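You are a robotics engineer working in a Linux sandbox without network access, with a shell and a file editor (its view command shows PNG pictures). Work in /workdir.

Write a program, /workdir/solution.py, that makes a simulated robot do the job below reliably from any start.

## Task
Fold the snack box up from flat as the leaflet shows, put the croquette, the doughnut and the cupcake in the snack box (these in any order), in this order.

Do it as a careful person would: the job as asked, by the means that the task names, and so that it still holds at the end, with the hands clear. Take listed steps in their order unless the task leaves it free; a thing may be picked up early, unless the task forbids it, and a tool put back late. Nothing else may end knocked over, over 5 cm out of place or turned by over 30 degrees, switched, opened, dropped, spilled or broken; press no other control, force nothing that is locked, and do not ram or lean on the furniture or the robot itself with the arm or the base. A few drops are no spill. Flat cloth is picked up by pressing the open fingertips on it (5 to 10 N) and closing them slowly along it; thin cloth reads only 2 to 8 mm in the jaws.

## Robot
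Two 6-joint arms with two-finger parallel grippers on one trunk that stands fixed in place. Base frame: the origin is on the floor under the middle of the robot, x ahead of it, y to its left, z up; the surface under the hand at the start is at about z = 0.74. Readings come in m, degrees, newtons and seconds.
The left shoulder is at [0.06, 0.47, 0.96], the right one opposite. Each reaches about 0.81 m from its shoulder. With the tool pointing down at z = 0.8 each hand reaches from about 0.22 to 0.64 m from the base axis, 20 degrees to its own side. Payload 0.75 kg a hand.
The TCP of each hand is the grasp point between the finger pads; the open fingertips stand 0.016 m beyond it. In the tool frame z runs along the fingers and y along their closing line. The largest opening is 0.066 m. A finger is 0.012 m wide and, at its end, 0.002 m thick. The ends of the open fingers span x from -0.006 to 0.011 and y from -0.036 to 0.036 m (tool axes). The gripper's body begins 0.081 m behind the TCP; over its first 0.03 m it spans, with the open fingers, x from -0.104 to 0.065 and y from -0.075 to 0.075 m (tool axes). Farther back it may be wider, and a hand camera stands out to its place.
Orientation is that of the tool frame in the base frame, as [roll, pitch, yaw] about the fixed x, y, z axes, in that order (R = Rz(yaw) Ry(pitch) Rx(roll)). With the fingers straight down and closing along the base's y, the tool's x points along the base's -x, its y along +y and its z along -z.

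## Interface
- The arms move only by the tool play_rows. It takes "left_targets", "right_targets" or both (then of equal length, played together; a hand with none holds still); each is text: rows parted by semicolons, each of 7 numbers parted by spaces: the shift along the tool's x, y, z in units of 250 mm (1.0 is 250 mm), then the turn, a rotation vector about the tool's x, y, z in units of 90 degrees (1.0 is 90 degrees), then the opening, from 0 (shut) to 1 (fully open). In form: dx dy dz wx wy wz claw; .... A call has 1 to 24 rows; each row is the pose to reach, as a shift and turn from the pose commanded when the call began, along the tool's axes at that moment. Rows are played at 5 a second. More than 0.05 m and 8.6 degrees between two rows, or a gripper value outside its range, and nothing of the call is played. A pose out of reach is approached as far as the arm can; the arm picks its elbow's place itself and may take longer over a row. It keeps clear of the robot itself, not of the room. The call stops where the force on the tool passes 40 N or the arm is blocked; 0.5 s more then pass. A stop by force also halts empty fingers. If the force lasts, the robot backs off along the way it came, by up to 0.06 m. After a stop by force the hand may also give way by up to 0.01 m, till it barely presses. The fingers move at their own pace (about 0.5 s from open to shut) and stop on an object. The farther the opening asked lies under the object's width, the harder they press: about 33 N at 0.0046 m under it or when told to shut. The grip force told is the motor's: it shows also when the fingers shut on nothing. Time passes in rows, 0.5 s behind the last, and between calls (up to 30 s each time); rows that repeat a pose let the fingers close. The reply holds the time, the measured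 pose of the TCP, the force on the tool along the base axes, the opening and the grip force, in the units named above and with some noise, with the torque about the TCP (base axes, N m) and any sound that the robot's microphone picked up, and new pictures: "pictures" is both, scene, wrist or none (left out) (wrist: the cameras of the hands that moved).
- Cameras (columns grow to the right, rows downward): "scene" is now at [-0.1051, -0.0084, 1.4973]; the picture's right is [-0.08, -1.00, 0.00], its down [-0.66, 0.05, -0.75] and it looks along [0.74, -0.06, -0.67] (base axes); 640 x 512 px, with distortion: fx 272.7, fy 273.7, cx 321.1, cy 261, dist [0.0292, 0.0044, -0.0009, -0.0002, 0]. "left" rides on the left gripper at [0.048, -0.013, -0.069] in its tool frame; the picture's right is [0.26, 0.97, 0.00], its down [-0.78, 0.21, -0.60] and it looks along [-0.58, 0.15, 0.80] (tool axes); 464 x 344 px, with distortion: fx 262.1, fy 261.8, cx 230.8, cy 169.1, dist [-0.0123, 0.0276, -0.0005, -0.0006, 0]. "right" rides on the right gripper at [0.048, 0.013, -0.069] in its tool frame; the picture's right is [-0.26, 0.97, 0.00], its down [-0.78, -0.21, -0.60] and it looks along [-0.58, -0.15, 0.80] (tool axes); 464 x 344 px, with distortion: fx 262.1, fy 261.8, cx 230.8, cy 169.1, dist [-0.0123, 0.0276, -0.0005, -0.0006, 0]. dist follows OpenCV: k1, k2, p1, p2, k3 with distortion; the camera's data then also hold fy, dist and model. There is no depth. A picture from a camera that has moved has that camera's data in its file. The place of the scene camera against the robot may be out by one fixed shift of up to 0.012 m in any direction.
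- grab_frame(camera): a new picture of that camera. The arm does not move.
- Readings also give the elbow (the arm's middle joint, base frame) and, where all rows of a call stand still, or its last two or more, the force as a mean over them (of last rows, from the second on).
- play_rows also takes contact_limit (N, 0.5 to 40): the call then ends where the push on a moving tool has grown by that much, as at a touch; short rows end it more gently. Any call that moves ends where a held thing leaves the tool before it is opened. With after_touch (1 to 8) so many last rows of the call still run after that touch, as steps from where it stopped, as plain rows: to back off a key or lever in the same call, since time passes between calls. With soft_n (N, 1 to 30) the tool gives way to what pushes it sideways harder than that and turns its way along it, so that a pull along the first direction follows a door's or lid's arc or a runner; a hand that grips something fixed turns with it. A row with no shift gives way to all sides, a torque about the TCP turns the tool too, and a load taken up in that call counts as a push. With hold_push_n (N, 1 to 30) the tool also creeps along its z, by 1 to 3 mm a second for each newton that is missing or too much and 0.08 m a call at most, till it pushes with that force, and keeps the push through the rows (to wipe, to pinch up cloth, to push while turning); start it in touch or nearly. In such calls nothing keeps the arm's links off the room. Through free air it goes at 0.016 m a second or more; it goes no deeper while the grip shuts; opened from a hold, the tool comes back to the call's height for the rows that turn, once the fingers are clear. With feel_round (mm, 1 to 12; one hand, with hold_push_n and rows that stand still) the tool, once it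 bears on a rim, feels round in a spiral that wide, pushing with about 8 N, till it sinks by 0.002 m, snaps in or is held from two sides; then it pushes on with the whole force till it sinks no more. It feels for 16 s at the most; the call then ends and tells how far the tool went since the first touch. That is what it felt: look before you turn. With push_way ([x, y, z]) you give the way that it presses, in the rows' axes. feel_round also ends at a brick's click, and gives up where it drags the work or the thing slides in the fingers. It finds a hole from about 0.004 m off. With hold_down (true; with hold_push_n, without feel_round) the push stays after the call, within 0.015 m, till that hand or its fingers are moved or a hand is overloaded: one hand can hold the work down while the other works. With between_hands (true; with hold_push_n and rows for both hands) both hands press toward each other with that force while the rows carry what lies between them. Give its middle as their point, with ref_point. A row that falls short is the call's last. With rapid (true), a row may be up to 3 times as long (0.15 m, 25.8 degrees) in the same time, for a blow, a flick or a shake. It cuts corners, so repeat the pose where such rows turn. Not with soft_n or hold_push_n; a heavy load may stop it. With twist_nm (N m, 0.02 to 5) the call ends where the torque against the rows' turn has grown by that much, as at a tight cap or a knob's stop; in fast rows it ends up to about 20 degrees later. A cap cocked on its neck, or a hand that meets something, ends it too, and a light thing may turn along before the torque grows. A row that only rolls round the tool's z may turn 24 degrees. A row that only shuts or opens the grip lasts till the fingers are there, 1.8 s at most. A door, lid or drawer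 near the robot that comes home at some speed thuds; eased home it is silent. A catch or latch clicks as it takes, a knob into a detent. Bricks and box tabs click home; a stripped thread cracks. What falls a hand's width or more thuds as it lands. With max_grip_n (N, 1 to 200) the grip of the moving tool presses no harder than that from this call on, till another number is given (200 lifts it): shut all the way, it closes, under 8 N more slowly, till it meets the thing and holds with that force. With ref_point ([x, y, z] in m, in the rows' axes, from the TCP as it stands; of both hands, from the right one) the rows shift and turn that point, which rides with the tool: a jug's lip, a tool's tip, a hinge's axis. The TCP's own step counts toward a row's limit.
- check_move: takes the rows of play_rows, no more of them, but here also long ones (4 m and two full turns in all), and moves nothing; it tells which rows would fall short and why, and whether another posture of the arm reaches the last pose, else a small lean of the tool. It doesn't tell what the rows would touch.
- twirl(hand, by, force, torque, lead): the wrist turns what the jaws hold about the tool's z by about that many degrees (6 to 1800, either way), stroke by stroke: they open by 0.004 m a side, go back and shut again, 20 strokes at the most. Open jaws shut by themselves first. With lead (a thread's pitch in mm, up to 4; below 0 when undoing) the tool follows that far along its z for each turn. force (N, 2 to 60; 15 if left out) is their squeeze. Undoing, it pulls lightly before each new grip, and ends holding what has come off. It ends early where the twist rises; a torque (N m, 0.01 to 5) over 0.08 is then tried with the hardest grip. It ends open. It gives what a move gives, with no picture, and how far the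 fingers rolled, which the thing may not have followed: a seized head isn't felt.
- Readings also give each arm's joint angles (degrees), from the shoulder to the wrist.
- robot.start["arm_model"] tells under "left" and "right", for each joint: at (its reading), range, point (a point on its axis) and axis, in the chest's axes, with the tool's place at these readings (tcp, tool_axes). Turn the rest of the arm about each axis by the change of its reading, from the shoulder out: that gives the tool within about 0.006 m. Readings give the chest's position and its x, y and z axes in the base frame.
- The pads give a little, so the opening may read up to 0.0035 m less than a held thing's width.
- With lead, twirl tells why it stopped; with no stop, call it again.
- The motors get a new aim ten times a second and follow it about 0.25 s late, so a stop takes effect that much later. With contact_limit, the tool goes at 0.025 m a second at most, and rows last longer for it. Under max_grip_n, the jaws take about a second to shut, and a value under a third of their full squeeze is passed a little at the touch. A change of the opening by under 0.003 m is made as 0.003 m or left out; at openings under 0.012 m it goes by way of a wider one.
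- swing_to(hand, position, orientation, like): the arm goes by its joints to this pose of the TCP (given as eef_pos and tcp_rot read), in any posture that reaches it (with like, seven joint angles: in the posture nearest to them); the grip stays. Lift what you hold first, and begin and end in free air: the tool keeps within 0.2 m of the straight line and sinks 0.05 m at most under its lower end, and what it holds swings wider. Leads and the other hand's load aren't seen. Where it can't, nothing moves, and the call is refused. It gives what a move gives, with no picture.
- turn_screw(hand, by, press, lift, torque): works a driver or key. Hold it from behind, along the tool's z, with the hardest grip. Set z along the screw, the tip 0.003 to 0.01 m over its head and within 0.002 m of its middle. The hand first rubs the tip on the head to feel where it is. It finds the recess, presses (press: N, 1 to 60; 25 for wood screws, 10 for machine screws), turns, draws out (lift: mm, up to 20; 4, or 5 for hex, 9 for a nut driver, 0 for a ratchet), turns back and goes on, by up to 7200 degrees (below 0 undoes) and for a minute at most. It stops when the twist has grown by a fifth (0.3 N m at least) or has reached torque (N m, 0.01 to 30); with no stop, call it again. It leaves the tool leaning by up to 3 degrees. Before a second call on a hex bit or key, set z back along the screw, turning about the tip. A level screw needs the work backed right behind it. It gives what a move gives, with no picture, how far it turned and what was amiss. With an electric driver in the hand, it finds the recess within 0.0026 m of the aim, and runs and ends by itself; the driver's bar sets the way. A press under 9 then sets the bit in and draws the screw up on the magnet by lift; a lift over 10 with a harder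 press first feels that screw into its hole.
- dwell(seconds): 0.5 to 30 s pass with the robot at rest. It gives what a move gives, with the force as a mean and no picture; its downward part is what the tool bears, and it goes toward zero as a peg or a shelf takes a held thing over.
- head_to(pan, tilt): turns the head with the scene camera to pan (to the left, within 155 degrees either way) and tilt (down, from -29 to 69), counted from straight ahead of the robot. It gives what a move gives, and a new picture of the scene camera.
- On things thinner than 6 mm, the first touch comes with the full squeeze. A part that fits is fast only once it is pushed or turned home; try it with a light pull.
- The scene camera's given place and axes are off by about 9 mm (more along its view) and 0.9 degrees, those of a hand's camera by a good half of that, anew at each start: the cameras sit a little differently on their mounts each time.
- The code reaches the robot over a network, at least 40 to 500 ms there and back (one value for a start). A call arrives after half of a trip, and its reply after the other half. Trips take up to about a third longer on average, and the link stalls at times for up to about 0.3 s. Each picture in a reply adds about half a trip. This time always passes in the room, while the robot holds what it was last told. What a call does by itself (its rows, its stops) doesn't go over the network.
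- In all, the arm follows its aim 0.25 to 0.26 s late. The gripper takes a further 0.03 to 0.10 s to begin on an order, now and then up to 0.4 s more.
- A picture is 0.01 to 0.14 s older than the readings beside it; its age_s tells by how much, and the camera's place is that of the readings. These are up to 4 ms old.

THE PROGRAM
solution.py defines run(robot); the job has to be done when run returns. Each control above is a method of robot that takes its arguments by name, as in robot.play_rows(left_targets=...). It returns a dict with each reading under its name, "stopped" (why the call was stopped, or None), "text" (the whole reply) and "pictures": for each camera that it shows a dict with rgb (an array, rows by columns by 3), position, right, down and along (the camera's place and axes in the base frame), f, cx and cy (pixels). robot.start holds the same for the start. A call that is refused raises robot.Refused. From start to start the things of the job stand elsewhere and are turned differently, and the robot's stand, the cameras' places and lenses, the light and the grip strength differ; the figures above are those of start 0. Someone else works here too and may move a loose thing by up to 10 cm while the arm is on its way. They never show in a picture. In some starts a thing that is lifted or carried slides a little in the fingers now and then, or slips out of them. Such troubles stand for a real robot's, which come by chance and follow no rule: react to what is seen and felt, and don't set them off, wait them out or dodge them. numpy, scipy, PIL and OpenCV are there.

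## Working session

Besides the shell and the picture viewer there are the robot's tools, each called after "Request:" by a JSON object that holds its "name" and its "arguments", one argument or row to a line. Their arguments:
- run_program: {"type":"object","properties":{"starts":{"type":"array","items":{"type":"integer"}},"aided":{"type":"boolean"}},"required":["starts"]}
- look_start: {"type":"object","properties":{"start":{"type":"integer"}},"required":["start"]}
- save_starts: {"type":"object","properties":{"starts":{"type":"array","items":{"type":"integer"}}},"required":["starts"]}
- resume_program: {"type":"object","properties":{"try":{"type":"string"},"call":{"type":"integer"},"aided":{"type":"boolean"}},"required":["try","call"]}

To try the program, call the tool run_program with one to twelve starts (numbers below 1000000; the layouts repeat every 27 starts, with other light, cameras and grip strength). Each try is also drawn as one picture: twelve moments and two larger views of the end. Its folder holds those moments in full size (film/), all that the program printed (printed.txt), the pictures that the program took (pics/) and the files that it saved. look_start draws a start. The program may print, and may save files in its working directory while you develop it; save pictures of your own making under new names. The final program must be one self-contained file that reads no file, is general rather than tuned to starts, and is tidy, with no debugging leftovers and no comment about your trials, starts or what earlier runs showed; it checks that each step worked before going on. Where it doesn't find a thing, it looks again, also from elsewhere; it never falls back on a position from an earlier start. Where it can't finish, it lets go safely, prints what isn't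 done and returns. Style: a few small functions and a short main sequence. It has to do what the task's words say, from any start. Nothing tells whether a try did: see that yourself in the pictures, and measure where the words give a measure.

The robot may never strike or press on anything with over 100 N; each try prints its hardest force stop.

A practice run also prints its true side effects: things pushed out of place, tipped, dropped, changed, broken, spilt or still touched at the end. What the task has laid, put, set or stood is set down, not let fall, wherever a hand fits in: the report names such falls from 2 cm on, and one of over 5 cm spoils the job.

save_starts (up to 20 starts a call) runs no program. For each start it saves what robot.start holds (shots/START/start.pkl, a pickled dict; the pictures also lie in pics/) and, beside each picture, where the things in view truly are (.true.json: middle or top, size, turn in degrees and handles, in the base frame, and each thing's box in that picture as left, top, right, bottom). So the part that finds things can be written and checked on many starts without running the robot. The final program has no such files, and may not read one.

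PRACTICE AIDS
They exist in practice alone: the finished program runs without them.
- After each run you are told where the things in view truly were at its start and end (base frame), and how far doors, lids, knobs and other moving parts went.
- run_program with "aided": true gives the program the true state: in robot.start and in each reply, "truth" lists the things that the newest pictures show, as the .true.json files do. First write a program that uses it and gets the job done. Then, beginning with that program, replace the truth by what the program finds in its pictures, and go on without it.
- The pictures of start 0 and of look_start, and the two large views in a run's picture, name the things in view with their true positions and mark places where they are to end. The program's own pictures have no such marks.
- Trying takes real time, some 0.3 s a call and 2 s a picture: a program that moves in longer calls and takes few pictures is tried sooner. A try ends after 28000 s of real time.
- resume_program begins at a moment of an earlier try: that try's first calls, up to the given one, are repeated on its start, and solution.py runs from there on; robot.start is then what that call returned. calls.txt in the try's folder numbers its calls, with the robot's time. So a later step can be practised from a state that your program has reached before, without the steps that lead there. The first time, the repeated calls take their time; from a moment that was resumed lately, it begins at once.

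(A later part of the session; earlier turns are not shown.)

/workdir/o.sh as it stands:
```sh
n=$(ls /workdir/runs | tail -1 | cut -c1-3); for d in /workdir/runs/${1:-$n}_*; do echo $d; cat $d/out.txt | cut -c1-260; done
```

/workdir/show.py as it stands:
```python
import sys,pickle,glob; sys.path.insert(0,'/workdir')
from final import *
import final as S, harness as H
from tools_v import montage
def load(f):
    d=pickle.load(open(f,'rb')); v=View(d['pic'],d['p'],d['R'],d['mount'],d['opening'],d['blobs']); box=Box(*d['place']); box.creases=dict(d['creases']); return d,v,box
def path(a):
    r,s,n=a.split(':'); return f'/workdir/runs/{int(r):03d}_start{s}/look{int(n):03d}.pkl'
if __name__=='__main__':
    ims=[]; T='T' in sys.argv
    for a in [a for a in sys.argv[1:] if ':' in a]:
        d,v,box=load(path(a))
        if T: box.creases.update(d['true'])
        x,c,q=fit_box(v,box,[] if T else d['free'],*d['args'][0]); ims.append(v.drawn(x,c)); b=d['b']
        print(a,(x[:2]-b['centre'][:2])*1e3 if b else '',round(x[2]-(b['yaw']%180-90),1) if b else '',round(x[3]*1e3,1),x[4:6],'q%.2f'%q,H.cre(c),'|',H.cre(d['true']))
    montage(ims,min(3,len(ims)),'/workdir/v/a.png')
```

Request:
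{"name": "run_program", "arguments": {
  "starts": [4,15,5,21],
  "aided": true
}}

```text
start 4: the program ran to its end; ended at 423 s after 247 calls; force stops 0; side effects: none; picture: runs/062_start4/film.png
truly, at the start (base frame, m): snack box middle [0.435, 0.036, 0.741], turned 133.0 degrees; croquette middle [0.503, -0.386, 0.759], turned -82.0 degrees; snack box inside top [0.432, 0.033, 0.743], turned 133.0 degrees; doughnut middle [0.419, -0.397, 0.756], turned -82.0 degrees; cupcake middle [0.331, -0.408, 0.763], turned -82.0 degrees; snack box back wall middle [0.369, -0.026, 0.741], turned to 0.0 degrees (shut 90.0, open 0.0); snack box right back ear middle [0.285, 0.065, 0.741], turned to 0.0 degrees (shut 90.0, open 0.0); snack box right outer wall middle [0.351, 0.125, 0.741], turned to 0.0 degrees (shut 90.0, open 0.0); snack box right wall top middle [0.332, 0.145, 0.741], turned to 0.0 degrees (shut 90.0, open 0.0); snack box right inner wall middle [0.314, 0.165, 0.741], turned to 0.0 degrees (shut 90.0, open 0.0); snack box left back ear middle [0.455, -0.116, 0.741], turned to 0.0 degrees (shut 90.0, open 0.0); snack box front wall middle [0.501, 0.098, 0.741], turned to 0.0 degrees (shut 90.0, open 0.0); snack box left outer wall middle [0.519, -0.053, 0.741], turned to 0.0 degrees (shut 90.0, open 0.0); snack box right front ear middle [0.415, 0.188, 0.741], turned to 0.0 degrees (shut 90.0, open 0.0); cake tray middle [0.419, -0.397, 0.746], turned -82.0 degrees; snack box left wall top middle [0.537, -0.073, 0.741], turned to 0.0 degrees (shut 90.0, open 0.0)
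truly, at the end (base frame, m): snack box middle [0.359, 0.31, 0.741], turned 87.0 degrees; croquette middle [0.503, -0.386, 0.759], turned -82.0 degrees; snack box inside top [0.355, 0.31, 0.743], turned 87.0 degrees; doughnut middle [0.419, -0.397, 0.756], turned -82.0 degrees; cupcake middle [0.331, -0.408, 0.763], turned -82.0 degrees; snack box front wall middle [0.442, 0.306, 0.759], turned to 47.3 degrees (shut 90.0, open 0.0); snack box right front ear middle [0.446, 0.43, 0.758], turned to 0.5 degrees (shut 90.0, open 0.0); snack box left front ear middle [0.435, 0.182, 0.758], turned to 0.4 degrees (shut 90.0, open 0.0); snack box back wall middle [0.288, 0.313, 0.765], turned to 79.8 degrees (shut 90.0, open 0.0); snack box right outer wall middle [0.365, 0.432, 0.742], turned to 0.1 degrees (shut 90.0, open 0.0); snack box left outer wall middle [0.353, 0.187, 0.742], turned to 0.1 degrees (shut 90.0, open 0.0); snack box right wall top middle [0.366, 0.459, 0.742], turned to -0.0 degrees (shut 90.0, open 0.0); snack box left wall top middle [0.352, 0.16, 0.742], turned to -0.1 degrees (shut 90.0, open 0.0); snack box right back ear middle [0.294, 0.437, 0.764], turned to -0.8 degrees (shut 90.0, open 0.0); snack box left back ear middle [0.282, 0.189, 0.764], turned to -0.8 degrees (shut 90.0, open 0.0); snack box right inner wall middle [0.367, 0.486, 0.742], turned to -0.0 degrees (shut 90.0, open 0.0)
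truly, parts that move: snack box back wall turns from 90 (shut) to 0 (open) degrees: 0 at the start, 0 to 137.5 on the way, 79.8 at the end; snack box right back ear turns from 90 (shut) to 0 (open) degrees: 0 at the start, -6.4 to 0.2 on the way, -0.8 at the end; snack box right outer wall turns from 90 (shut) to 0 (open) degrees: 0 at the start, 0 to 0.7 on the way, 0.1 at the end; snack box right wall top turns from 90 (shut) to 0 (open) degrees: 0 at the start, -0.1 to 0 on the way, -0 at the end; snack box right inner wall turns from 90 (shut) to 0 (open) degrees: 0 at the start, 0 to 0 on the way, -0 at the end; snack box left back ear turns from 90 (shut) to 0 (open) degrees: 0 at the start, -6.4 to 0.3 on the way, -0.8 at the end; snack box front wall turns from 90 (shut) to 0 (open) degrees: 0 at the start, 0 to 81.5 on the way, 47.3 at the end; snack box left outer wall turns from 90 (shut) to 0 (open) degrees: 0 at the start, 0 to 0.6 on the way, 0.1 at the end

start 15: the program ran to its end; ended at 493 s after 259 calls; force stops 2, the hardest at 52 N; side effects: snack box back is still touched; picture: runs/062_start15/film.png
truly, at the start (base frame, m): snack box middle [0.344, 0.155, 0.741], turned -142.0 degrees; croquette middle [0.388, -0.213, 0.759], turned 69.0 degrees; snack box inside top [0.347, 0.151, 0.743], turned -142.0 degrees; doughnut middle [0.467, -0.243, 0.756], turned 69.0 degrees; cupcake middle [0.549, -0.274, 0.763], turned 69.0 degrees; snack box back wall middle [0.4, 0.083, 0.741], turned to 0.0 degrees (shut 90.0, open 0.0); snack box right back ear middle [0.301, 0.008, 0.741], turned to 0.0 degrees (shut 90.0, open 0.0); snack box right outer wall middle [0.248, 0.079, 0.741], turned to 0.0 degrees (shut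 90.0, open 0.0); snack box right wall top middle [0.226, 0.063, 0.741], turned to 0.0 degrees (shut 90.0, open 0.0); snack box right inner wall middle [0.205, 0.046, 0.741], turned to 0.0 degrees (shut 90.0, open 0.0); snack box front wall middle [0.289, 0.226, 0.741], turned to 0.0 degrees (shut 90.0, open 0.0); snack box left back ear middle [0.497, 0.16, 0.741], turned to 0.0 degrees (shut 90.0, open 0.0); snack box left outer wall middle [0.441, 0.23, 0.741], turned to 0.0 degrees (shut 90.0, open 0.0); cake tray middle [0.467, -0.243, 0.746], turned 69.0 degrees; snack box left wall top middle [0.463, 0.247, 0.741], turned to 0.0 degrees (shut 90.0, open 0.0); snack box left front ear middle [0.388, 0.301, 0.741], turned to 0.0 degrees (shut 90.0, open 0.0)
truly, at the end (base frame, m): snack box middle [0.39, 0.169, 0.742], turned -90.0 degrees; croquette middle [0.388, -0.213, 0.759], turned 69.0 degrees; snack box inside top [0.394, 0.169, 0.743], turned -90.0 degrees; doughnut middle [0.467, -0.243, 0.756], turned 69.0 degrees; cupcake middle [0.549, -0.274, 0.763], turned 69.0 degrees; snack box back wall middle [0.458, 0.169, 0.766], turned to 87.5 degrees (shut 90.0, open 0.0); snack box left back ear middle [0.458, 0.293, 0.764], turned to 0.2 degrees (shut 90.0, open 0.0); snack box right back ear middle [0.457, 0.045, 0.764], turned to 0.1 degrees (shut 90.0, open 0.0); snack box left outer wall middle [0.39, 0.291, 0.742], turned to 0.1 degrees (shut 90.0, open 0.0); snack box front wall middle [0.321, 0.169, 0.766], turned to 83.1 degrees (shut 90.0, open 0.0); snack box right outer wall middle [0.39, 0.046, 0.742], turned to 0.9 degrees (shut 90.0, open 0.0); snack box left wall top middle [0.39, 0.319, 0.742], turned to 0.0 degrees (shut 90.0, open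 0.0); snack box right front ear middle [0.318, 0.045, 0.764], turned to -4.2 degrees (shut 90.0, open 0.0); snack box right wall top middle [0.39, 0.019, 0.742], turned to -0.0 degrees (shut 90.0, open 0.0); snack box left front ear middle [0.319, 0.293, 0.764], turned to -4.2 degrees (shut 90.0, open 0.0); snack box left inner wall middle [0.39, 0.346, 0.742], turned to 0.0 degrees (shut 90.0, open 0.0)
truly, parts that move: snack box back wall turns from 90 (shut) to 0 (open) degrees: 0 at the start, 0 to 129.9 on the way, 87.5 at the end; snack box right back ear turns from 90 (shut) to 0 (open) degrees: 0 at the start, 0 to 0.7 on the way, 0.1 at the end; snack box right outer wall turns from 90 (shut) to 0 (open) degrees: 0 at the start, 0 to 1.1 on the way, 0.9 at the end; snack box right wall top turns from 90 (shut) to 0 (open) degrees: 0 at the start, -0.1 to 0 on the way, -0 at the end; snack box right inner wall turns from 90 (shut) to 0 (open) degrees: 0 at the start, 0 to 0 on the way, -0 at the end; snack box front wall turns from 90 (shut) to 0 (open) degrees: 0 at the start, 0 to 144.1 on the way, 83.1 at the end; snack box left back ear turns from 90 (shut) to 0 (open) degrees: 0 at the start, -1.5 to 1.3 on the way, 0.2 at the end; snack box left outer wall turns from 90 (shut) to 0 (open) degrees: 0 at the start, 0 to 1.1 on the way, 0.1 at the end

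start 5: the program ran to its end; ended at 413 s after 222 calls; force stops 1, the hardest at 40 N; side effects: snack box back is still touched; picture: runs/062_start5/film.png
truly, at the start (base frame, m): snack box middle [0.481, 0.195, 0.741], turned -94.0 degrees; croquette middle [0.545, -0.131, 0.759], turned -33.0 degrees; snack box inside top [0.485, 0.195, 0.743], turned -94.0 degrees; doughnut middle [0.499, -0.202, 0.756], turned -33.0 degrees; cupcake middle [0.451, -0.276, 0.763], turned -33.0 degrees; cake tray middle [0.499, -0.202, 0.746], turned -33.0 degrees; snack box right inner wall middle [0.47, 0.018, 0.741], turned to 0.0 degrees (shut 90.0, open 0.0); snack box right wall top middle [0.471, 0.045, 0.741], turned to 0.0 degrees (shut 90.0, open 0.0); snack box right front ear middle [0.384, 0.076, 0.741], turned to 0.0 degrees (shut 90.0, open 0.0); snack box right outer wall middle [0.473, 0.073, 0.741], turned to 0.0 degrees (shut 90.0, open 0.0); snack box front wall middle [0.39, 0.2, 0.741], turned to 0.0 degrees (shut 90.0, open 0.0); snack box right back ear middle [0.562, 0.065, 0.741], turned to 0.0 degrees (shut 90.0, open 0.0); snack box left front ear middle [0.399, 0.324, 0.741], turned to 0.0 degrees (shut 90.0, open 0.0); snack box left outer wall middle [0.488, 0.317, 0.741], turned to 0.0 degrees (shut 90.0, open 0.0)
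truly, at the end (base frame, m): snack box middle [0.395, 0.164, 0.741], turned -92.0 degrees; croquette middle [0.545, -0.131, 0.759], turned -33.0 degrees; snack box inside top [0.399, 0.164, 0.743], turned -92.0 degrees; doughnut middle [0.499, -0.202, 0.756], turned -33.0 degrees; cupcake middle [0.451, -0.276, 0.763], turned -33.0 degrees; snack box back wall middle [0.461, 0.162, 0.766], turned to 90.3 degrees (shut 90.0, open 0.0); snack box left back ear middle [0.465, 0.286, 0.764], turned to 0.3 degrees (shut 90.0, open 0.0); snack box right back ear middle [0.429, 0.07, 0.764], turned to 93.3 degrees (shut 90.0, open 0.0); snack box left outer wall middle [0.399, 0.286, 0.742], turned to 0.4 degrees (shut 90.0, open 0.0); snack box front wall middle [0.324, 0.166, 0.765], turned to 79.0 degrees (shut 90.0, open 0.0); snack box left wall top middle [0.4, 0.314, 0.742], turned to -0.1 degrees (shut 90.0, open 0.0); snack box right outer wall middle [0.391, 0.041, 0.742], turned to 0.0 degrees (shut 90.0, open 0.0); snack box right front ear middle [0.349, 0.064, 0.769], turned to 78.0 degrees (shut 90.0, open 0.0); snack box left front ear middle [0.328, 0.29, 0.764], turned to -0.8 degrees (shut 90.0, open 0.0); snack box left inner wall middle [0.4, 0.341, 0.742], turned to -0.0 degrees (shut 90.0, open 0.0); snack box right wall top middle [0.39, 0.014, 0.742], turned to -0.1 degrees (shut 90.0, open 0.0)
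truly, parts that move: snack box right inner wall turns from 90 (shut) to 0 (open) degrees: 0 at the start, 0 to 0.1 on the way, 0.1 at the end; snack box right wall top turns from 90 (shut) to 0 (open) degrees: 0 at the start, -0.3 to 0 on the way, -0.1 at the end; snack box right front ear turns from 90 (shut) to 0 (open) degrees: 0 at the start, -9.4 to 134 on the way, 78 at the end; snack box right outer wall turns from 90 (shut) to 0 (open) degrees: 0 at the start, 0 to 1 on the way, 0 at the end; snack box front wall turns from 90 (shut) to 0 (open) degrees: 0 at the start, 0 to 139 on the way, 79 at the end; snack box right back ear turns from 90 (shut) to 0 (open) degrees: 0 at the start, 0 to 161.9 on the way, 93.3 at the end; snack box left front ear turns from 90 (shut) to 0 (open) degrees: 0 at the start, -9.4 to 0.2 on the way, -0.8 at the end; snack box left outer wall turns from 90 (shut) to 0 (open) degrees: 0 at the start, 0 to 0.6 on the way, 0.4 at the end

start 21: the program ran to its end; ended at 568 s after 332 calls; force stops 3, the hardest at 48 N; side effects: none; picture: runs/062_start21/film.png
truly, at the start (base frame, m): snack box middle [0.321, 0.117, 0.741], turned 101.0 degrees; croquette middle [0.298, -0.375, 0.759], turned 146.0 degrees; snack box inside top [0.318, 0.116, 0.743], turned 101.0 degrees; doughnut middle [0.346, -0.305, 0.756], turned 146.0 degrees; cupcake middle [0.396, -0.233, 0.763], turned 146.0 degrees; cake tray middle [0.346, -0.305, 0.746], turned 146.0 degrees; snack box left outer wall middle [0.345, -0.003, 0.741], turned to 0.0 degrees (shut 90.0, open 0.0); snack box front wall middle [0.41, 0.135, 0.741], turned to 0.0 degrees (shut 90.0, open 0.0); snack box left wall top middle [0.351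, -0.03, 0.741], turned to 0.0 degrees (shut 90.0, open 0.0); snack box left front ear middle [0.433, 0.013, 0.741], turned to 0.0 degrees (shut 90.0, open 0.0); snack box back wall middle [0.233, 0.1, 0.741], turned to 0.0 degrees (shut 90.0, open 0.0); snack box left inner wall middle [0.356, -0.056, 0.741], turned to 0.0 degrees (shut 90.0, open 0.0); snack box left back ear middle [0.258, -0.022, 0.741], turned to 0.0 degrees (shut 90.0, open 0.0); snack box right outer wall middle [0.298, 0.237, 0.741], turned to 0.0 degrees (shut 90.0, open 0.0); snack box right front ear middle [0.385, 0.257, 0.741], turned to 0.0 degrees (shut 90.0, open 0.0); snack box right wall top middle [0.292, 0.264, 0.741], turned to 0.0 degrees (shut 90.0, open 0.0)
truly, at the end (base frame, m): snack box middle [0.383, 0.069, 0.741], turned 93.0 degrees; croquette middle [0.298, -0.375, 0.759], turned 146.0 degrees; snack box inside top [0.379, 0.069, 0.743], turned 93.0 degrees; doughnut middle [0.346, -0.305, 0.756], turned 146.0 degrees; cupcake middle [0.396, -0.233, 0.763], turned 146.0 degrees; snack box left inner wall middle [0.388, -0.037, 0.799], turned to 39.8 degrees (shut 90.0, open 0.0); snack box left wall top middle [0.389, -0.058, 0.782], turned to 55.0 degrees (shut 90.0, open 0.0); snack box left front ear middle [0.432, -0.024, 0.772], turned to 87.8 degrees (shut 90.0, open 0.0); snack box left outer wall middle [0.389, -0.044, 0.76], turned to 51.2 degrees (shut 90.0, open 0.0); snack box left back ear middle [0.348, -0.031, 0.768], turned to 81.7 degrees (shut 90.0, open 0.0); snack box front wall middle [0.456, 0.073, 0.765], turned to 73.8 degrees (shut 90.0, open 0.0); snack box back wall middle [0.314, 0.066, 0.765], turned to 83.1 degrees (shut 90.0, open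 0.0); snack box right inner wall middle [0.375, 0.246, 0.743], turned to 1.2 degrees (shut 90.0, open 0.0); snack box right back ear middle [0.308, 0.19, 0.764], turned to -0.8 degrees (shut 90.0, open 0.0); snack box right wall top middle [0.376, 0.219, 0.742], turned to 1.2 degrees (shut 90.0, open 0.0); snack box right outer wall middle [0.378, 0.192, 0.742], turned to 0.5 degrees (shut 90.0, open 0.0)
truly, parts that move: snack box left outer wall turns from 90 (shut) to 0 (open) degrees: 0 at the start, 0 to 91.2 on the way, 51.2 at the end; snack box front wall turns from 90 (shut) to 0 (open) degrees: 0 at the start, 0 to 126.5 on the way, 73.8 at the end; snack box left wall top turns from 90 (shut) to 0 (open) degrees: 0 at the start, -0.1 to 99.3 on the way, 55 at the end; snack box left front ear turns from 90 (shut) to 0 (open) degrees: 0 at the start, -0.4 to 150.5 on the way, 87.8 at the end; snack box back wall turns from 90 (shut) to 0 (open) degrees: 0 at the start, 0 to 142.8 on the way, 83.1 at the end; snack box left inner wall turns from 90 (shut) to 0 (open) degrees: 0 at the start, 0 to 71.4 on the way, 39.8 at the end; snack box left back ear turns from 90 (shut) to 0 (open) degrees: 0 at the start, -13.4 to 129.2 on the way, 81.7 at the end; snack box right outer wall turns from 90 (shut) to 0 (open) degrees: 0 at the start, 0 to 2.2 on the way, 0.5 at the end
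```

```bash
cd /workdir && ./o.sh
```

```text
/workdir/runs/062_start15
== init #11 24s [371 225 y-50] 
  lever_wall #38 0.0115 o66 [378 216 y-50] N15
 ! #52 85s pinch_wall:311<raise_wall l[317 287 21] F[0 0 1] o0 g0 [394 195 y-51 t12] N11 stopped in row 1 (left hand): the force on the tool passed its limit a 
  pinch_wall #53 0.0 o0 [395 194 y-51] N12
  pinch_wall #71  o0 [419 168 y-46 t14] N13
  pinch_wall #87  o0 [419 170 y-45 t13] N12
 ! #103 210s pinch_wall:318<raise_wall l[347 248 19] F[-3 2 1] o0 g0 [428 158 y-44] N12 stopped in row 14 (left hand): the force on the tool passed its limit 
  pinch_wall #103  o0 [428 158 y-44] N12
  pinch_wall #121  o2 [448 139 y-42] N72
 ! #133 266s pinch_wall:310<raise_wall l[385 178 46] F[0 1 0] o5 g0 [452 129 y-42] N63 stopped in row 4 (left hand): the held thing left the tool; the comman 
 ! #135 271s pinch_wall:310<raise_wall l[386 178 44] F[0 0 1] o2 g33 [448 133 y-43] N73 stopped in row 6 (left hand): the held thing left the tool; the comman 
  pinch_wall #139 1.0 o2 [448 133 y-43] N89
== near #139 278s [448 133 y-43] N89
== near2 #148 300s [403 313 y0] N84 eNl-4 eNr-4
  lever_wall #179 0.0142 o66 [376 317 y1] F13 N84 eNl-4 eNr-4
 ! #194 374s pinch_wall:318<raise_wall l[450 308 39] F[-1 0 1] o0 g25 [345 313 y1] F17 N84 eNr-4 stopped in row 17 (left hand): the held thing left the tool; the comma 
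  pinch_wall #197  o0 [345 313 y1] F17 N84 eNr-4
  pinch_wall #215  o7 [347 310 y0] F49 N84 eNr-4
 ! #227 436s pinch_wall:310<raise_wall l[437 294 26] F[0 0 2] o8 g6 [357 307 y0] F59 N83 eNl-4 eNr-4 stopped in row 4 (left hand): the held thing left the tool; the comman 
 ! #229 440s pinch_wall:310<raise_wall l[433 296 25] F[-1 0 1] o6 g4 [357 309 y0] F64 N83 eNl-4 eNr-4 stopped in row 5 (left hand): the held thing left the tool; the comman 
 ! #230 441s pinch_wall:310<raise_wall l[432 296 26] F[-1 1 1] o4 g6 [358 309 y0] F67 N83 eNl-4 eNr-4 stopped in row 1 (left hand): the held thing left the tool; the comman 
  pinch_wall #234 1.0 o2 [355 310 y0] F88 N83 eNl-4 eNr-4
== far #239 463s [351 307 y0] F76 N83 eNl-4 eNr-4
== hold1 #255 486s [390 169 y0] F87 N83 eNl-4 eNr-4
 look#257 d[6 1] y-3 dz-2 w[-0.7 1. ] q0.55 F94/87 N80/83
 look#259 d[3 1] y-3 dz1 w[-1.1 2.2] q0.52 F94/88 N81/83
FAILED ears1 the box is not to be seen [390 169 y0] F88 N83 eNl-4 eNr-4
/workdir/runs/062_start21
== init #11 22s [366 264 y8] 
  lever_wall #39 0.0125 o66 [378 267 y7] N13
 ! #47 72s pinch_wall:310<raise_wall l[276 252 21] F[2 0 4] o17 g5 [381 270 y9 t3] N12 left hand out of reach, approached as far as the arm can: row 5 (row 5: the arm would meet the robot's body; s
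 ! #54 96s pinch_wall:318<raise_wall l[277 260 17] F[0 0 2] o0 g0 [399 274 y8] N11 stopped in row 17 (left hand): the force on the tool passed its limit left hand out of reach, approached as far as the arm can: row 17 (row 17: the arm would meet the robot's bo
  pinch_wall #54  o0 [399 274 y8] N11
 ! #70 133s pinch_wall:318<raise_wall l[336 268 20] F[-2 1 2] o0 g0 [450 282 y7 t11] N12 stopped in row 15 (left hand): the force on the tool passed its limit 
  pinch_wall #70  o0 [450 282 y7 t11] N12
 ! #88 171s pinch_wall:318<raise_wall l[363 275 18] F[-3 1 0] o0 g0 [490 281 y3] N11 stopped in row 14 (left hand): the force on the tool passed its limit 
  pinch_wall #88  o0 [490 281 y3] N11
 ! #104 197s pinch_wall:318<raise_wall l[423 276 32] F[ 4 -2 -2] o0 g16 [527 283 y2] N15 stopped in row 15 (left hand): the held thing left the tool; the comma 
  pinch_wall #107  o0 [527 283 y2] N15
  pinch_wall #125  o17 [566 272 y-5] N26
      scene y0.0 q0.45
  pinch_wall #141 1.0 o2 [567 272 y-5] N87
== near #141 265s [567 272 y-5] N87
== near2 #150 285s [403 305 y0] N84
  lever_wall #183 0.008 o66 [372 312 y2] F14 N83
  pinch_wall #200  o13 [377 309 y1 t2] F33 N83
 ! #211 377s pinch_wall:310<raise_wall l[467 309 33] F[-1 0 -1] o12 g1 [381 308 y2 t1] F50 N83 stopped in row 6 (left hand): the held thing left the tool; the comman 
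  pinch_wall #216 1.0 o2 [383 308 y2] F87 N83
== far #221 399s [370 308 y2] F74 N83
== hold1 #237 420s [392 157 y1] F84 N82
== ears1 #261 470s [393 156 y1] F84 N81 eFr88 eNr75
== raise1 #286 506s [402 154 y0] F87 N77 or49 eFr88 eNr76
== slide #296 517s [388 78 y0] F87 N77 or49 eFr88 eNr76
 look#320 d[ 5 -27] y0 dz2 w[-2.3 0.1] q0.74 F88/87 N84/83 or79/52
== roll1 #320 550s [386 70 y1] F87 N83 or52 sr55 ir40 eFr88 eNr82
 look#330 d[11 18] y-2 dz4 w[-0.5 1.8] q0.66 F79/74 N77/83
 look#332 d[16 22] y-2 dz6 w[-0.1 1.2] q0.44 F79/74 N101/83
FAILED hold2 the box is not to be seen [383 69 y3] F74 N83 or51 sr55 ir40 eFr88 eNr82
/workdir/runs/062_start4
== init #13 25s [425 259 y40] 
  lever_wall #37 0.0104 o66 [433 272 y40] N14
  pinch_wall #54  o11 [432 270 y41 t1] N38
 ! #65 109s pinch_wall:310<raise_wall l[368 213 27] F[1 0 0] o14 g1 [430 268 y43 t1] N52 stopped in row 7 (left hand): the held thing left the tool; the comman 
  pinch_wall #71 1.0 o2 [429 264 y41] N89
== near #71 121s [429 264 y41] N89
== near2 #80 142s [410 304 y0] N81
  lever_wall #112 0.0112 o66 [386 317 y1] F14 N80
  pinch_wall #129  o10 [398 314 y2] F38 N80
  pinch_wall #150  o4 [391 313 y2] F58 N80
  pinch_wall #171  o3 [383 312 y1] F66 N80
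  pinch_wall #190  o4 [375 311 y1] F63 N80
  pinch_wall #209  o2 [370 309 y-1] F73 N80
  pinch_wall #227  o2 [365 310 y-1] F72 N80
  pinch_wall #246  o2 [361 309 y-3] F73 N80
FAILED far a long wall does not come up [359 310 y-3] F47 N80
/workdir/runs/062_start5
== init #13 26s [469 265 y-3] 
 ! #33 54s lever_wall:286<raise_wall l[389 271 19] F[-1 1 7] o53 g0 [479 264 y-2] stopped in row 3 (left hand): the force on the tool passed its limit a 
  lever_wall #36 0.0132 o66 [481 266 y-3] 
  lever_wall #61 0.0104 o66 [496 267 y-4] N14
  pinch_wall #76  o10 [503 267 y-2] N37
 ! #89 161s pinch_wall:310<raise_wall l[424 270 27] F[0 1 0] o6 g5 [501 266 y-3] N64 stopped in row 6 (left hand): the held thing left the tool; the comman 
  pinch_wall #93 1.0 o2 [502 264 y-3] N88
== near #93 169s [502 264 y-3] N88
== near2 #102 190s [456 305 y0] N82
  lever_wall #134 0.0135 o66 [429 311 y1] F13 N81
  pinch_wall #151  o11 [435 308 y0] F37 N81
  pinch_wall #167 1.0 o2 [437 306 y0] F89 N81
== far #172 322s [426 305 y0] F74 N81
== hold1 #190 349s [393 163 y0] F89 N81
 look#192 d[-2 -2] y0 dz0 w[ 0.1 -0.6] q0.73 F94/90 N78/81
== ears1 #218 407s [395 164 y-2] F90 N79 eFr93 eNr78
 look#220 d[2 0] y-1 dz-2 w[ 0.5 -1.3] q0.69 F96/90 N75/79
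 look#222 d[ 0 -3] y0 dz-0 w[-0.1 -0.7] q0.60 F95/90 N77/79
FAILED raise1 the box is not to be seen [395 164 y-2] F90 N79 eFr93 eNr78
```

```bash
cd /workdir && p(){ echo "-- $1"; awk -v a=$2 -v b=$3 '/^#/{n=substr($1,2)+0} n>=a&&n<=b' runs/062_start$1/log.txt | sed 's/<raise_wall//; s/eN[lr]-[0-9]//g; s/r\[ 3[0-9 -]*\] F[^]]*] o66 g0//' | cut -c1-150; }; p 15 39 71; p 21 55 70; p 4 130 150
```

```text
-- 15
#39 66s view:222<look l[371 336 145] F[-1 0 -2] o66 g0 [378 216 y-50] N15 
#40 67s view:222<look l[371 336 146] F[ 0 0 -1] o66 g0 [378 216 y-50] N15 
>>  look#40 d[ 2 -2] y-1 dz-4 w[ 2.8 -0.1] q0.98 F1/0 N16/15
#41 69s touch_down:266<pinch_wall l[320 284 111] F[ 3 -2 -2] o66 g0 [378 216 y-50] N15 
#42 70s settle:208<touch_down l[320 283 61] F[ 0 -2 1] o66 g0 [378 216 y-50] N15 
#43 71s settle:211<touch_down l[316 286 53] F[-2 1 1] o66 g0 [378 216 y-50] N15 
#44 72s settle:211<touch_down l[315 284 54] F[-1 1 0] o66 g0 [378 216 y-50] N15 
#45 73s settle:211<touch_down l[317 283 54] F[-2 1 -2] o66 g0 [378 216 y-50] N15 
#46 75s touch_down:267<pinch_wall l[322 281 29] F[-1 2 5] o66 g0 [378 216 y-50] N15 touch 
#47 76s pinch_wall:306 l[322 281 29] F[0 0 0] o66 g0 [378 216 y-50] N15 
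#48 79s pinch_wall:310 l[317 287 21] F[-2 3 10] o15 g1 [389 202 y-51 t9] N13 
#49 81s pinch_wall:310 l[316 288 21] F[-1 1 4] o12 g1 [389 202 y-51 t11] N13 
#50 82s pinch_wall:310 l[315 289 21] F[-2 2 3] o10 g0 [389 202 y-51 t12] N12 
#51 84s pinch_wall:310 l[316 288 21] F[-5 5 12] o10 g5 [391 201 y-50 t11] N12 
#52 85s pinch_wall:311 l[317 287 21] F[0 0 1] o0 g0 [394 195 y-51 t12] N11 stopped in row 1 (left hand): the force on the tool passed its limit a 
#53 88s pinch_wall:313 l[318 287 23] F[-1 1 1] o0 g0 [395 194 y-51] N12 
>>   pinch_wall #53 0.0 o0 [395 194 y-51] N12
#54 90s let_go:330 l[312 292 96] F[ 0 2 -1] o66 g0 [414 173 y-50] N12 
#55 92s view:222<look l[364 342 149] F[ 0 1 -2] o66 g0 [414 173 y-50] N12 
#56 93s view:222<look l[364 342 150] F[ 0 0 -3] o66 g0 [414 173 y-50] N12 
>>  look#56 d[0 0] y-0 dz-6 w[2.8 0.4] q0.99 F1/0 N14/12
#57 96s touch_down:266<pinch_wall l[357 239 124] F[ 0 -1 1] o66 g0 [414 173 y-50] N12 
#58 97s settle:208<touch_down l[359 237 68] F[0 0 2] o66 g0 [414 173 y-50] N12 
#59 98s settle:211<touch_down l[352 242 55] F[0 0 2] o66 g0 [414 173 y-50] N12 
#60 98s settle:211<touch_down l[351 244 54] F[1 0 0] o66 g0 [414 173 y-50] N12 
#61 99s settle:211<touch_down l[348 243 54] F[ 2 -2 -1] o66 g0 [414 173 y-50] N12 
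#62 102s touch_down:267<pinch_wall l[350 242 29] F[ 0 -1 2] o66 g0 [414 173 y-50] N12 touch 
#63 103s pinch_wall:306 l[351 242 29] F[-5 5 13] o66 g0 [414 173 y-50] N12 
#64 105s pinch_wall:310 l[348 246 24] F[2 0 5] o19 g13 [418 165 y-48 t2] N13 
#65 108s pinch_wall:310 l[348 247 27] F[0 0 6] o16 g16 [417 166 y-49] N15 
#66 110s pinch_wall:310 l[347 248 30] F[ 1 -2 4] o14 g16 [417 166 y-49] N18 
#67 113s pinch_wall:310 l[347 248 31] F[0 1 3] o13 g20 [417 166 y-49] N19 
#68 119s pinch_wall:311 l[348 247 32] F[-1 1 5] o12 g33 [417 165 y-49] N20 
#69 123s pinch_wall:318 l[357 235 35] F[-3 3 1] o0 g24 [425 161 y-48] N16 
#70 127s pinch_wall:318 l[357 234 34] F[-2 2 1] o0 g24  [425 161 y-48] N16 
#71 131s pinch_wall:318 l[346 257 22] F[-5 10 21] o0 g24 [419 168 y-46 t14] N13 
>>   pinch_wall #71  o0 [419 168 y-46 t14] N13
-- 21
#55 99s let_go:330 l[269 265 91] F[ 0 0 -2] o66 g0 [438 280 y7] N12 
#56 100s view:222<look l[280 333 152] F[ 0 -1 -2] o66 g0 [438 280 y7] N12 
#57 101s view:222<look l[280 333 153] F[-1 0 -1] o66 g0 [438 280 y7] N12 
>>  look#57 d[-3 5] y1 dz-4 w[ 0.1 -0.6] q0.91 F-4/0 N14/12
#58 103s touch_down:266<pinch_wall l[344 265 116] F[-1 1 1] o66 g0 [438 280 y7] N12 
#59 104s settle:208<touch_down l[350 260 65] F[1 0 2] o66 g0 [438 280 y7] N12 
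#60 105s settle:211<touch_down l[344 267 53] F[1 0 1] o66 g0 [438 280 y7] N12 
#61 107s touch_down:267<pinch_wall l[344 267 25] F[2 0 1] o65 g0 [438 280 y7] N12 touch 
#62 108s pinch_wall:306 l[344 267 25] F[-7 4 14] o66 g0 [438 280 y7] N12 
#63 110s pinch_wall:310 l[335 264 19] F[1 0 5] o17 g5 [442 280 y8 t5] N12 
#64 112s pinch_wall:310 l[335 264 19] F[ 0 -1 4] o17 g10 [441 280 y8 t6] N12 
#65 114s pinch_wall:310 l[334 264 21] F[ 0 -2 2] o15 g13 [441 280 y8 t3] N12 
#66 116s pinch_wall:310 l[333 264 24] F[-1 -1 2] o13 g12 [441 280 y8] N12 
#67 122s pinch_wall:311 l[334 265 25] F[-2 0 3] o12 g21 [442 281 y8] N14 
#68 126s pinch_wall:318 l[345 268 21] F[-3 1 2] o0 g4 [449 281 y6 t11] N12 
#69 130s pinch_wall:318 l[345 267 21] F[-3 2 2] o0 g4  [449 281 y6 t11] N12 
#70 133s pinch_wall:318 l[336 268 20] F[-2 1 2] o0 g0 [450 282 y7 t11] N12 stopped in row 15 (left hand): the force on the tool passed its limit 
>>   pinch_wall #70  o0 [450 282 y7 t11] N12
-- 4
#130 224s let_go:330 l[503 310 96] F[ 0 0 -2] o66 g0 [398 314 y2] F38 N80 
#131 225s view:222<look l[435 389 156] F[ 3 -1 -1] o66 g0 [398 314 y2] F38 N80 
#132 226s view:222<look l[434 389 156] F[ 3 -1 -1] o66 g0 [398 314 y2] F38 N80 
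>>  look#132 d[3 4] y-0 dz1 w[ 0.1 -1.2] q0.87 F45/38 N79/80
#133 228s touch_down:266<pinch_wall l[484 320 138] F[-3 2 -1] o66 g0 [398 314 y2] F38 N80 
#134 229s settle:208<touch_down l[490 317 87] F[ 0 -1 1] o66 g0 [398 314 y2] F38 N80 
#135 230s settle:211<touch_down l[484 319 71] F[0 0 1] o66 g0 [398 314 y2] F38 N80 
#136 231s settle:211<touch_down l[482 316 70] F[ 1 -1 2] o66 g0 [398 314 y2] F38 N80 
#137 232s settle:211<touch_down l[481 316 69] F[2 0 1] o66 g0 [398 314 y2] F38 N80 
#138 235s touch_down:267<pinch_wall l[481 316 25] F[-1 0 4] o65 g0 [398 314 y2] F38 N80 touch 
#139 236s settle:208<pinch_wall l[480 317 25] F[ 3 0 -2] o66 g0 [398 314 y2] F38 N80 
#140 236s settle:211<pinch_wall l[477 316 29] F[ 0 -1 -3] o66 g0 [398 314 y2] F38 N80 
#141 237s settle:211<pinch_wall l[480 316 34] F[ 0 0 -2] o66 g0 [398 314 y2] F38 N80 
#142 238s settle:211<pinch_wall l[482 317 33] F[-1 -1 -2] o66 g0 [398 314 y2] F38 N80 
#143 240s pinch_wall:310 l[495 316 36] F[ 0 -1 0] o10 g3 [391 313 y1] F34 N80 
#144 242s pinch_wall:310 l[493 316 39] F[ 5 -1 4] o8 g17 [391 313 y2] F39 N80 
#145 244s pinch_wall:310 l[490 316 44] F[ 5 -2 4] o6 g25 [391 313 y2] F47 N80 
#146 246s pinch_wall:310 l[486 316 47] F[ 6 -2 4] o5 g21 [391 313 y2] F53 N80 
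#147 247s pinch_wall:311 l[486 316 47] F[ 5 -1 6] o5 g22 [391 313 y2] F53 N80 
#148 250s pinch_wall:318 l[471 316 54] F[ 2 -2 9] o6 g23 [391 313 y2] F69 N80 
#149 254s pinch_wall:318 l[471 316 54] F[4 0 8] o6 g24  [391 313 y2] F69 N80 
#150 256s pinch_wall:318 l[483 316 50] F[-2 1 7] o4 g20 [391 313 y2] F58 N80 
>>   pinch_wall #150  o4 [391 313 y2] F58 N80
```

```bash
cd /workdir && python3 show.py 62:15:257 62:15:259 62:5:192 62:5:220 62:21:320 62:21:330
```

```text
62:15:257 [5.6 0.9] -2.7 -2.3 [-0.7  1. ] q0.55 F94 N80 | F87 N83 eNl-4 eNr-4
62:15:259 [3.2 0.6] -3.2 1.3 [-1.1  2.2] q0.52 F94 N81 | F88 N83 eNl-4 eNr-4
62:5:192 [-2.4 -1.8] 0.3 0.3 [ 0.1 -0.6] q0.73 F94 N78 | F90 N81
62:5:220 [1.8 0.5] -0.6 -1.6 [ 0.5 -1.3] q0.69 F96 N75 eFr80 eNr80 | F90 N79 eFr93 eNr78
62:21:320 [  4.8 -26.7] 0.1 2.1 [-2.3  0.1] q0.74 F88 N84 or79 sr80 ir100 eFr90 eNr90 | F87 N83 or52 sr55 ir40 eFr88 eNr82
62:21:330 [10.8 18. ] -2.1 4.1 [-0.5  1.8] q0.66 F79 N77 or79 sr80 ir100 eFr90 eNr90 | F74 N83 or51 sr55 ir40 eFr88 eNr82
```

View /workdir/v/a.png

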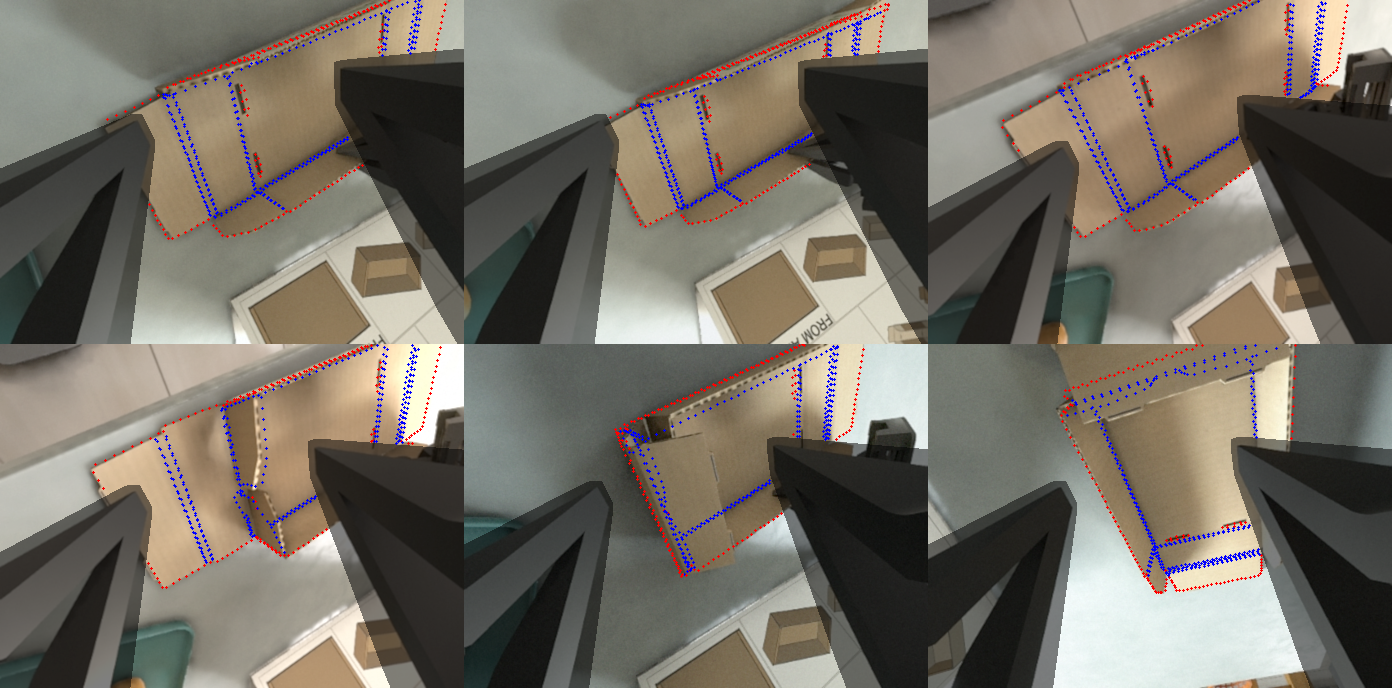

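```bash
cd /workdir && p(){ echo "-- $1"; awk -v a=$2 -v b=$3 '/^#/{n=substr($1,2)+0} n>=a&&n<=b' runs/062_start$1/log.txt | sed 's/<raise_wall//; s/eN[lr]-[0-9]*//g; s/r\[ 3[0-9 -]*\] F[^]]*] o66 g0//' | cut -c1-150; }; p 21 294 318; python3 - <<'E'
import json,glob
for n in range(27):
    T={}
    for c in ['scene','left','right']:
        for t in json.load(open(f'/workdir/shots/{n}/pics/000_{c}.true.json'))['things']: T[t['name']]=t
    l=T.get('snack box leaflet'); b=T['snack box']; t=T['cake tray']
    print(n,[round(v*1e3) for v in b['centre'][:2]],round(b['yaw']%180-90),'leaf',l and ([round(v*1e3) for v in l['centre']],l.get('yaw'),l.get('size')),'tray',[round(v*1e3) for v in t['centre'][:2]],round(t['yaw']))
E
```

```text
-- 21
#294 515s steady:353 l[458 100 38] F[-4 4 11] o2 g21 [388 78 y0] F87 N77 or49 eFr88 eNr76 
#295 516s view:222<look r[318 -72 136] F[2 3 0] o66 g0 [388 78 y0] F87 N77 or49 eFr88 eNr76 
#296 517s view:222<look r[317 -73 135] F[3 2 0] o66 g0 [388 78 y0] F87 N77 or49 eFr88 eNr76 
>>  look#296 d[-4 1] y-0 dz1 w[0.5 3.2] q0.83 F90/87 N77/77 or50/49
>> == slide #296 517s [388 78 y0] F87 N77 or49 eFr88 eNr76
#297 519s roll_end:375 r[ 386 -131 94] F[-2 -1 2] o0 g16 [388 78 y0] F87 N77 or49 eFr88 eNr76 
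#298 520s settle:208<roll_end r[ 388 -110 73] F[-2 -3 1] o0 g17 [388 78 y0] F87 N77 or49 eFr88 eNr76 
#299 521s settle:211<roll_end r[ 389 -107 65] F[-2 -1 1] o0 g16 [388 78 y0] F87 N77 or49 eFr88 eNr76 
#300 523s follow:216<roll_end r[390 -75 65] F[-3 -3 1] o0 g16 [388 78 y0] F87 N77 or58 eFr88 eNr80 
#301 524s follow:216<roll_end r[390 -63 69] F[-2 -3 1] o25 g0 [388 78 y0] F87 N76 or71 sr2 ir2 eFr88 eNr84 
#302 525s follow:216<roll_end r[390 -54 67] F[-3 -4 0] o50 g0 [388 78 y0] F87 N76 or86 sr3 ir2 eFr89 eNr88 
#303 527s follow:216<roll_end r[391 -45 67] F[-3 -6 2] o49 g0 [389 78 y0] F87 N76 or91 sr8 ir5 eFr90 eNr91 
#304 528s follow:216<roll_end r[394 -38 66] F[-2 -7 4] o49 g0 [389 78 y0] F87 N76 or91 sr19 ir11 eFr102 eNr93 
#305 529s follow:216<roll_end r[394 -28 64] F[-1 -6 5] o50 g0 [389 78 y0] F87 N77 or91 sr43 ir11 eFr105 eNr96 
#306 530s follow:216<roll_end r[394 -20 63] F[ 0 -6 10] o47 g1 [389 78 y0] F87 N79 or91 sr64 ir14 eFr101 eNr99 
#307 532s follow:216<roll_end r[390 -12 51] F[-2 -1 4] o45 g2 [389 78 y0] F87 N86 or90 sr99 ir26 eFr93 eNr92 
#308 533s follow:216<roll_end r[382 -9 34] F[-1 0 6] o41 g2 [389 78 y0] F87 N86 or90 sr99 ir58 eFr91 eNr90 
#309 534s roll_end:378 r[381 -8 34] F[1 3 3] o30 g2 [387 74 y0] F87 N86 or89 sr98 ir61 eFr90 eNr89 
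#310 536s roll_end:378 r[379 -8 34] F[0 0 1] o21 g8 [385 70 y1] F87 N86 or89 sr98 ir61 eFr90 eNr89 
#311 537s roll_end:378 r[379 -8 34] F[ 0 -1 0] o20 g19 [385 70 y1] F87 N86 or89 sr95 ir64 eFr90 eNr89 
#312 538s roll_end:378 r[379 -8 34] F[2 3 2] o20 g19 [385 70 y1] F87 N86 or89 sr95 ir65 eFr90 eNr89 
#313 539s roll_end:378 r[380 -8 34] F[-2 -4 1] o20 g19 [385 70 y1] F87 N86 or89 sr95 ir65 eFr90 eNr89 
#314 541s roll_end:379 r[380 -7 34] F[-5 -8 18] o20 g11 [385 70 y1] F87 N86 or90 sr92 ir68 eFr90 eNr90 
#315 542s roll_end:379 r[380 -7 34] F[-6 -8 15] o20 g10 [386 70 y1] F87 N86 or90 sr92 ir68 eFr90 eNr90 
#316 544s roll_end:379 r[380 -7 33] F[-7 -9 15] o20 g21 [386 70 y1] F87 N86 or90 sr89 ir71 eFr90 eNr90 
#317 545s roll_end:379 r[380 -7 33] F[-5 -8 15] o20 g20 [386 70 y1] F87 N86 or90 sr89 ir71 eFr90 eNr90 
#318 548s let_go:330<roll_end r[374 -15 81] F[ 0 -1 -1] o26 g0 [386 70 y1] F87 N84 or57 sr59 ir42 eFr88 eNr84 
0 [482, 97] -46 leaf None tray [498, -286] -73
1 [386, 157] 21 leaf None tray [388, -167] -86Traceback (most recent call last):
  File "<stdin>", line 6, in <module>
KeyError: 'cake tray'
```

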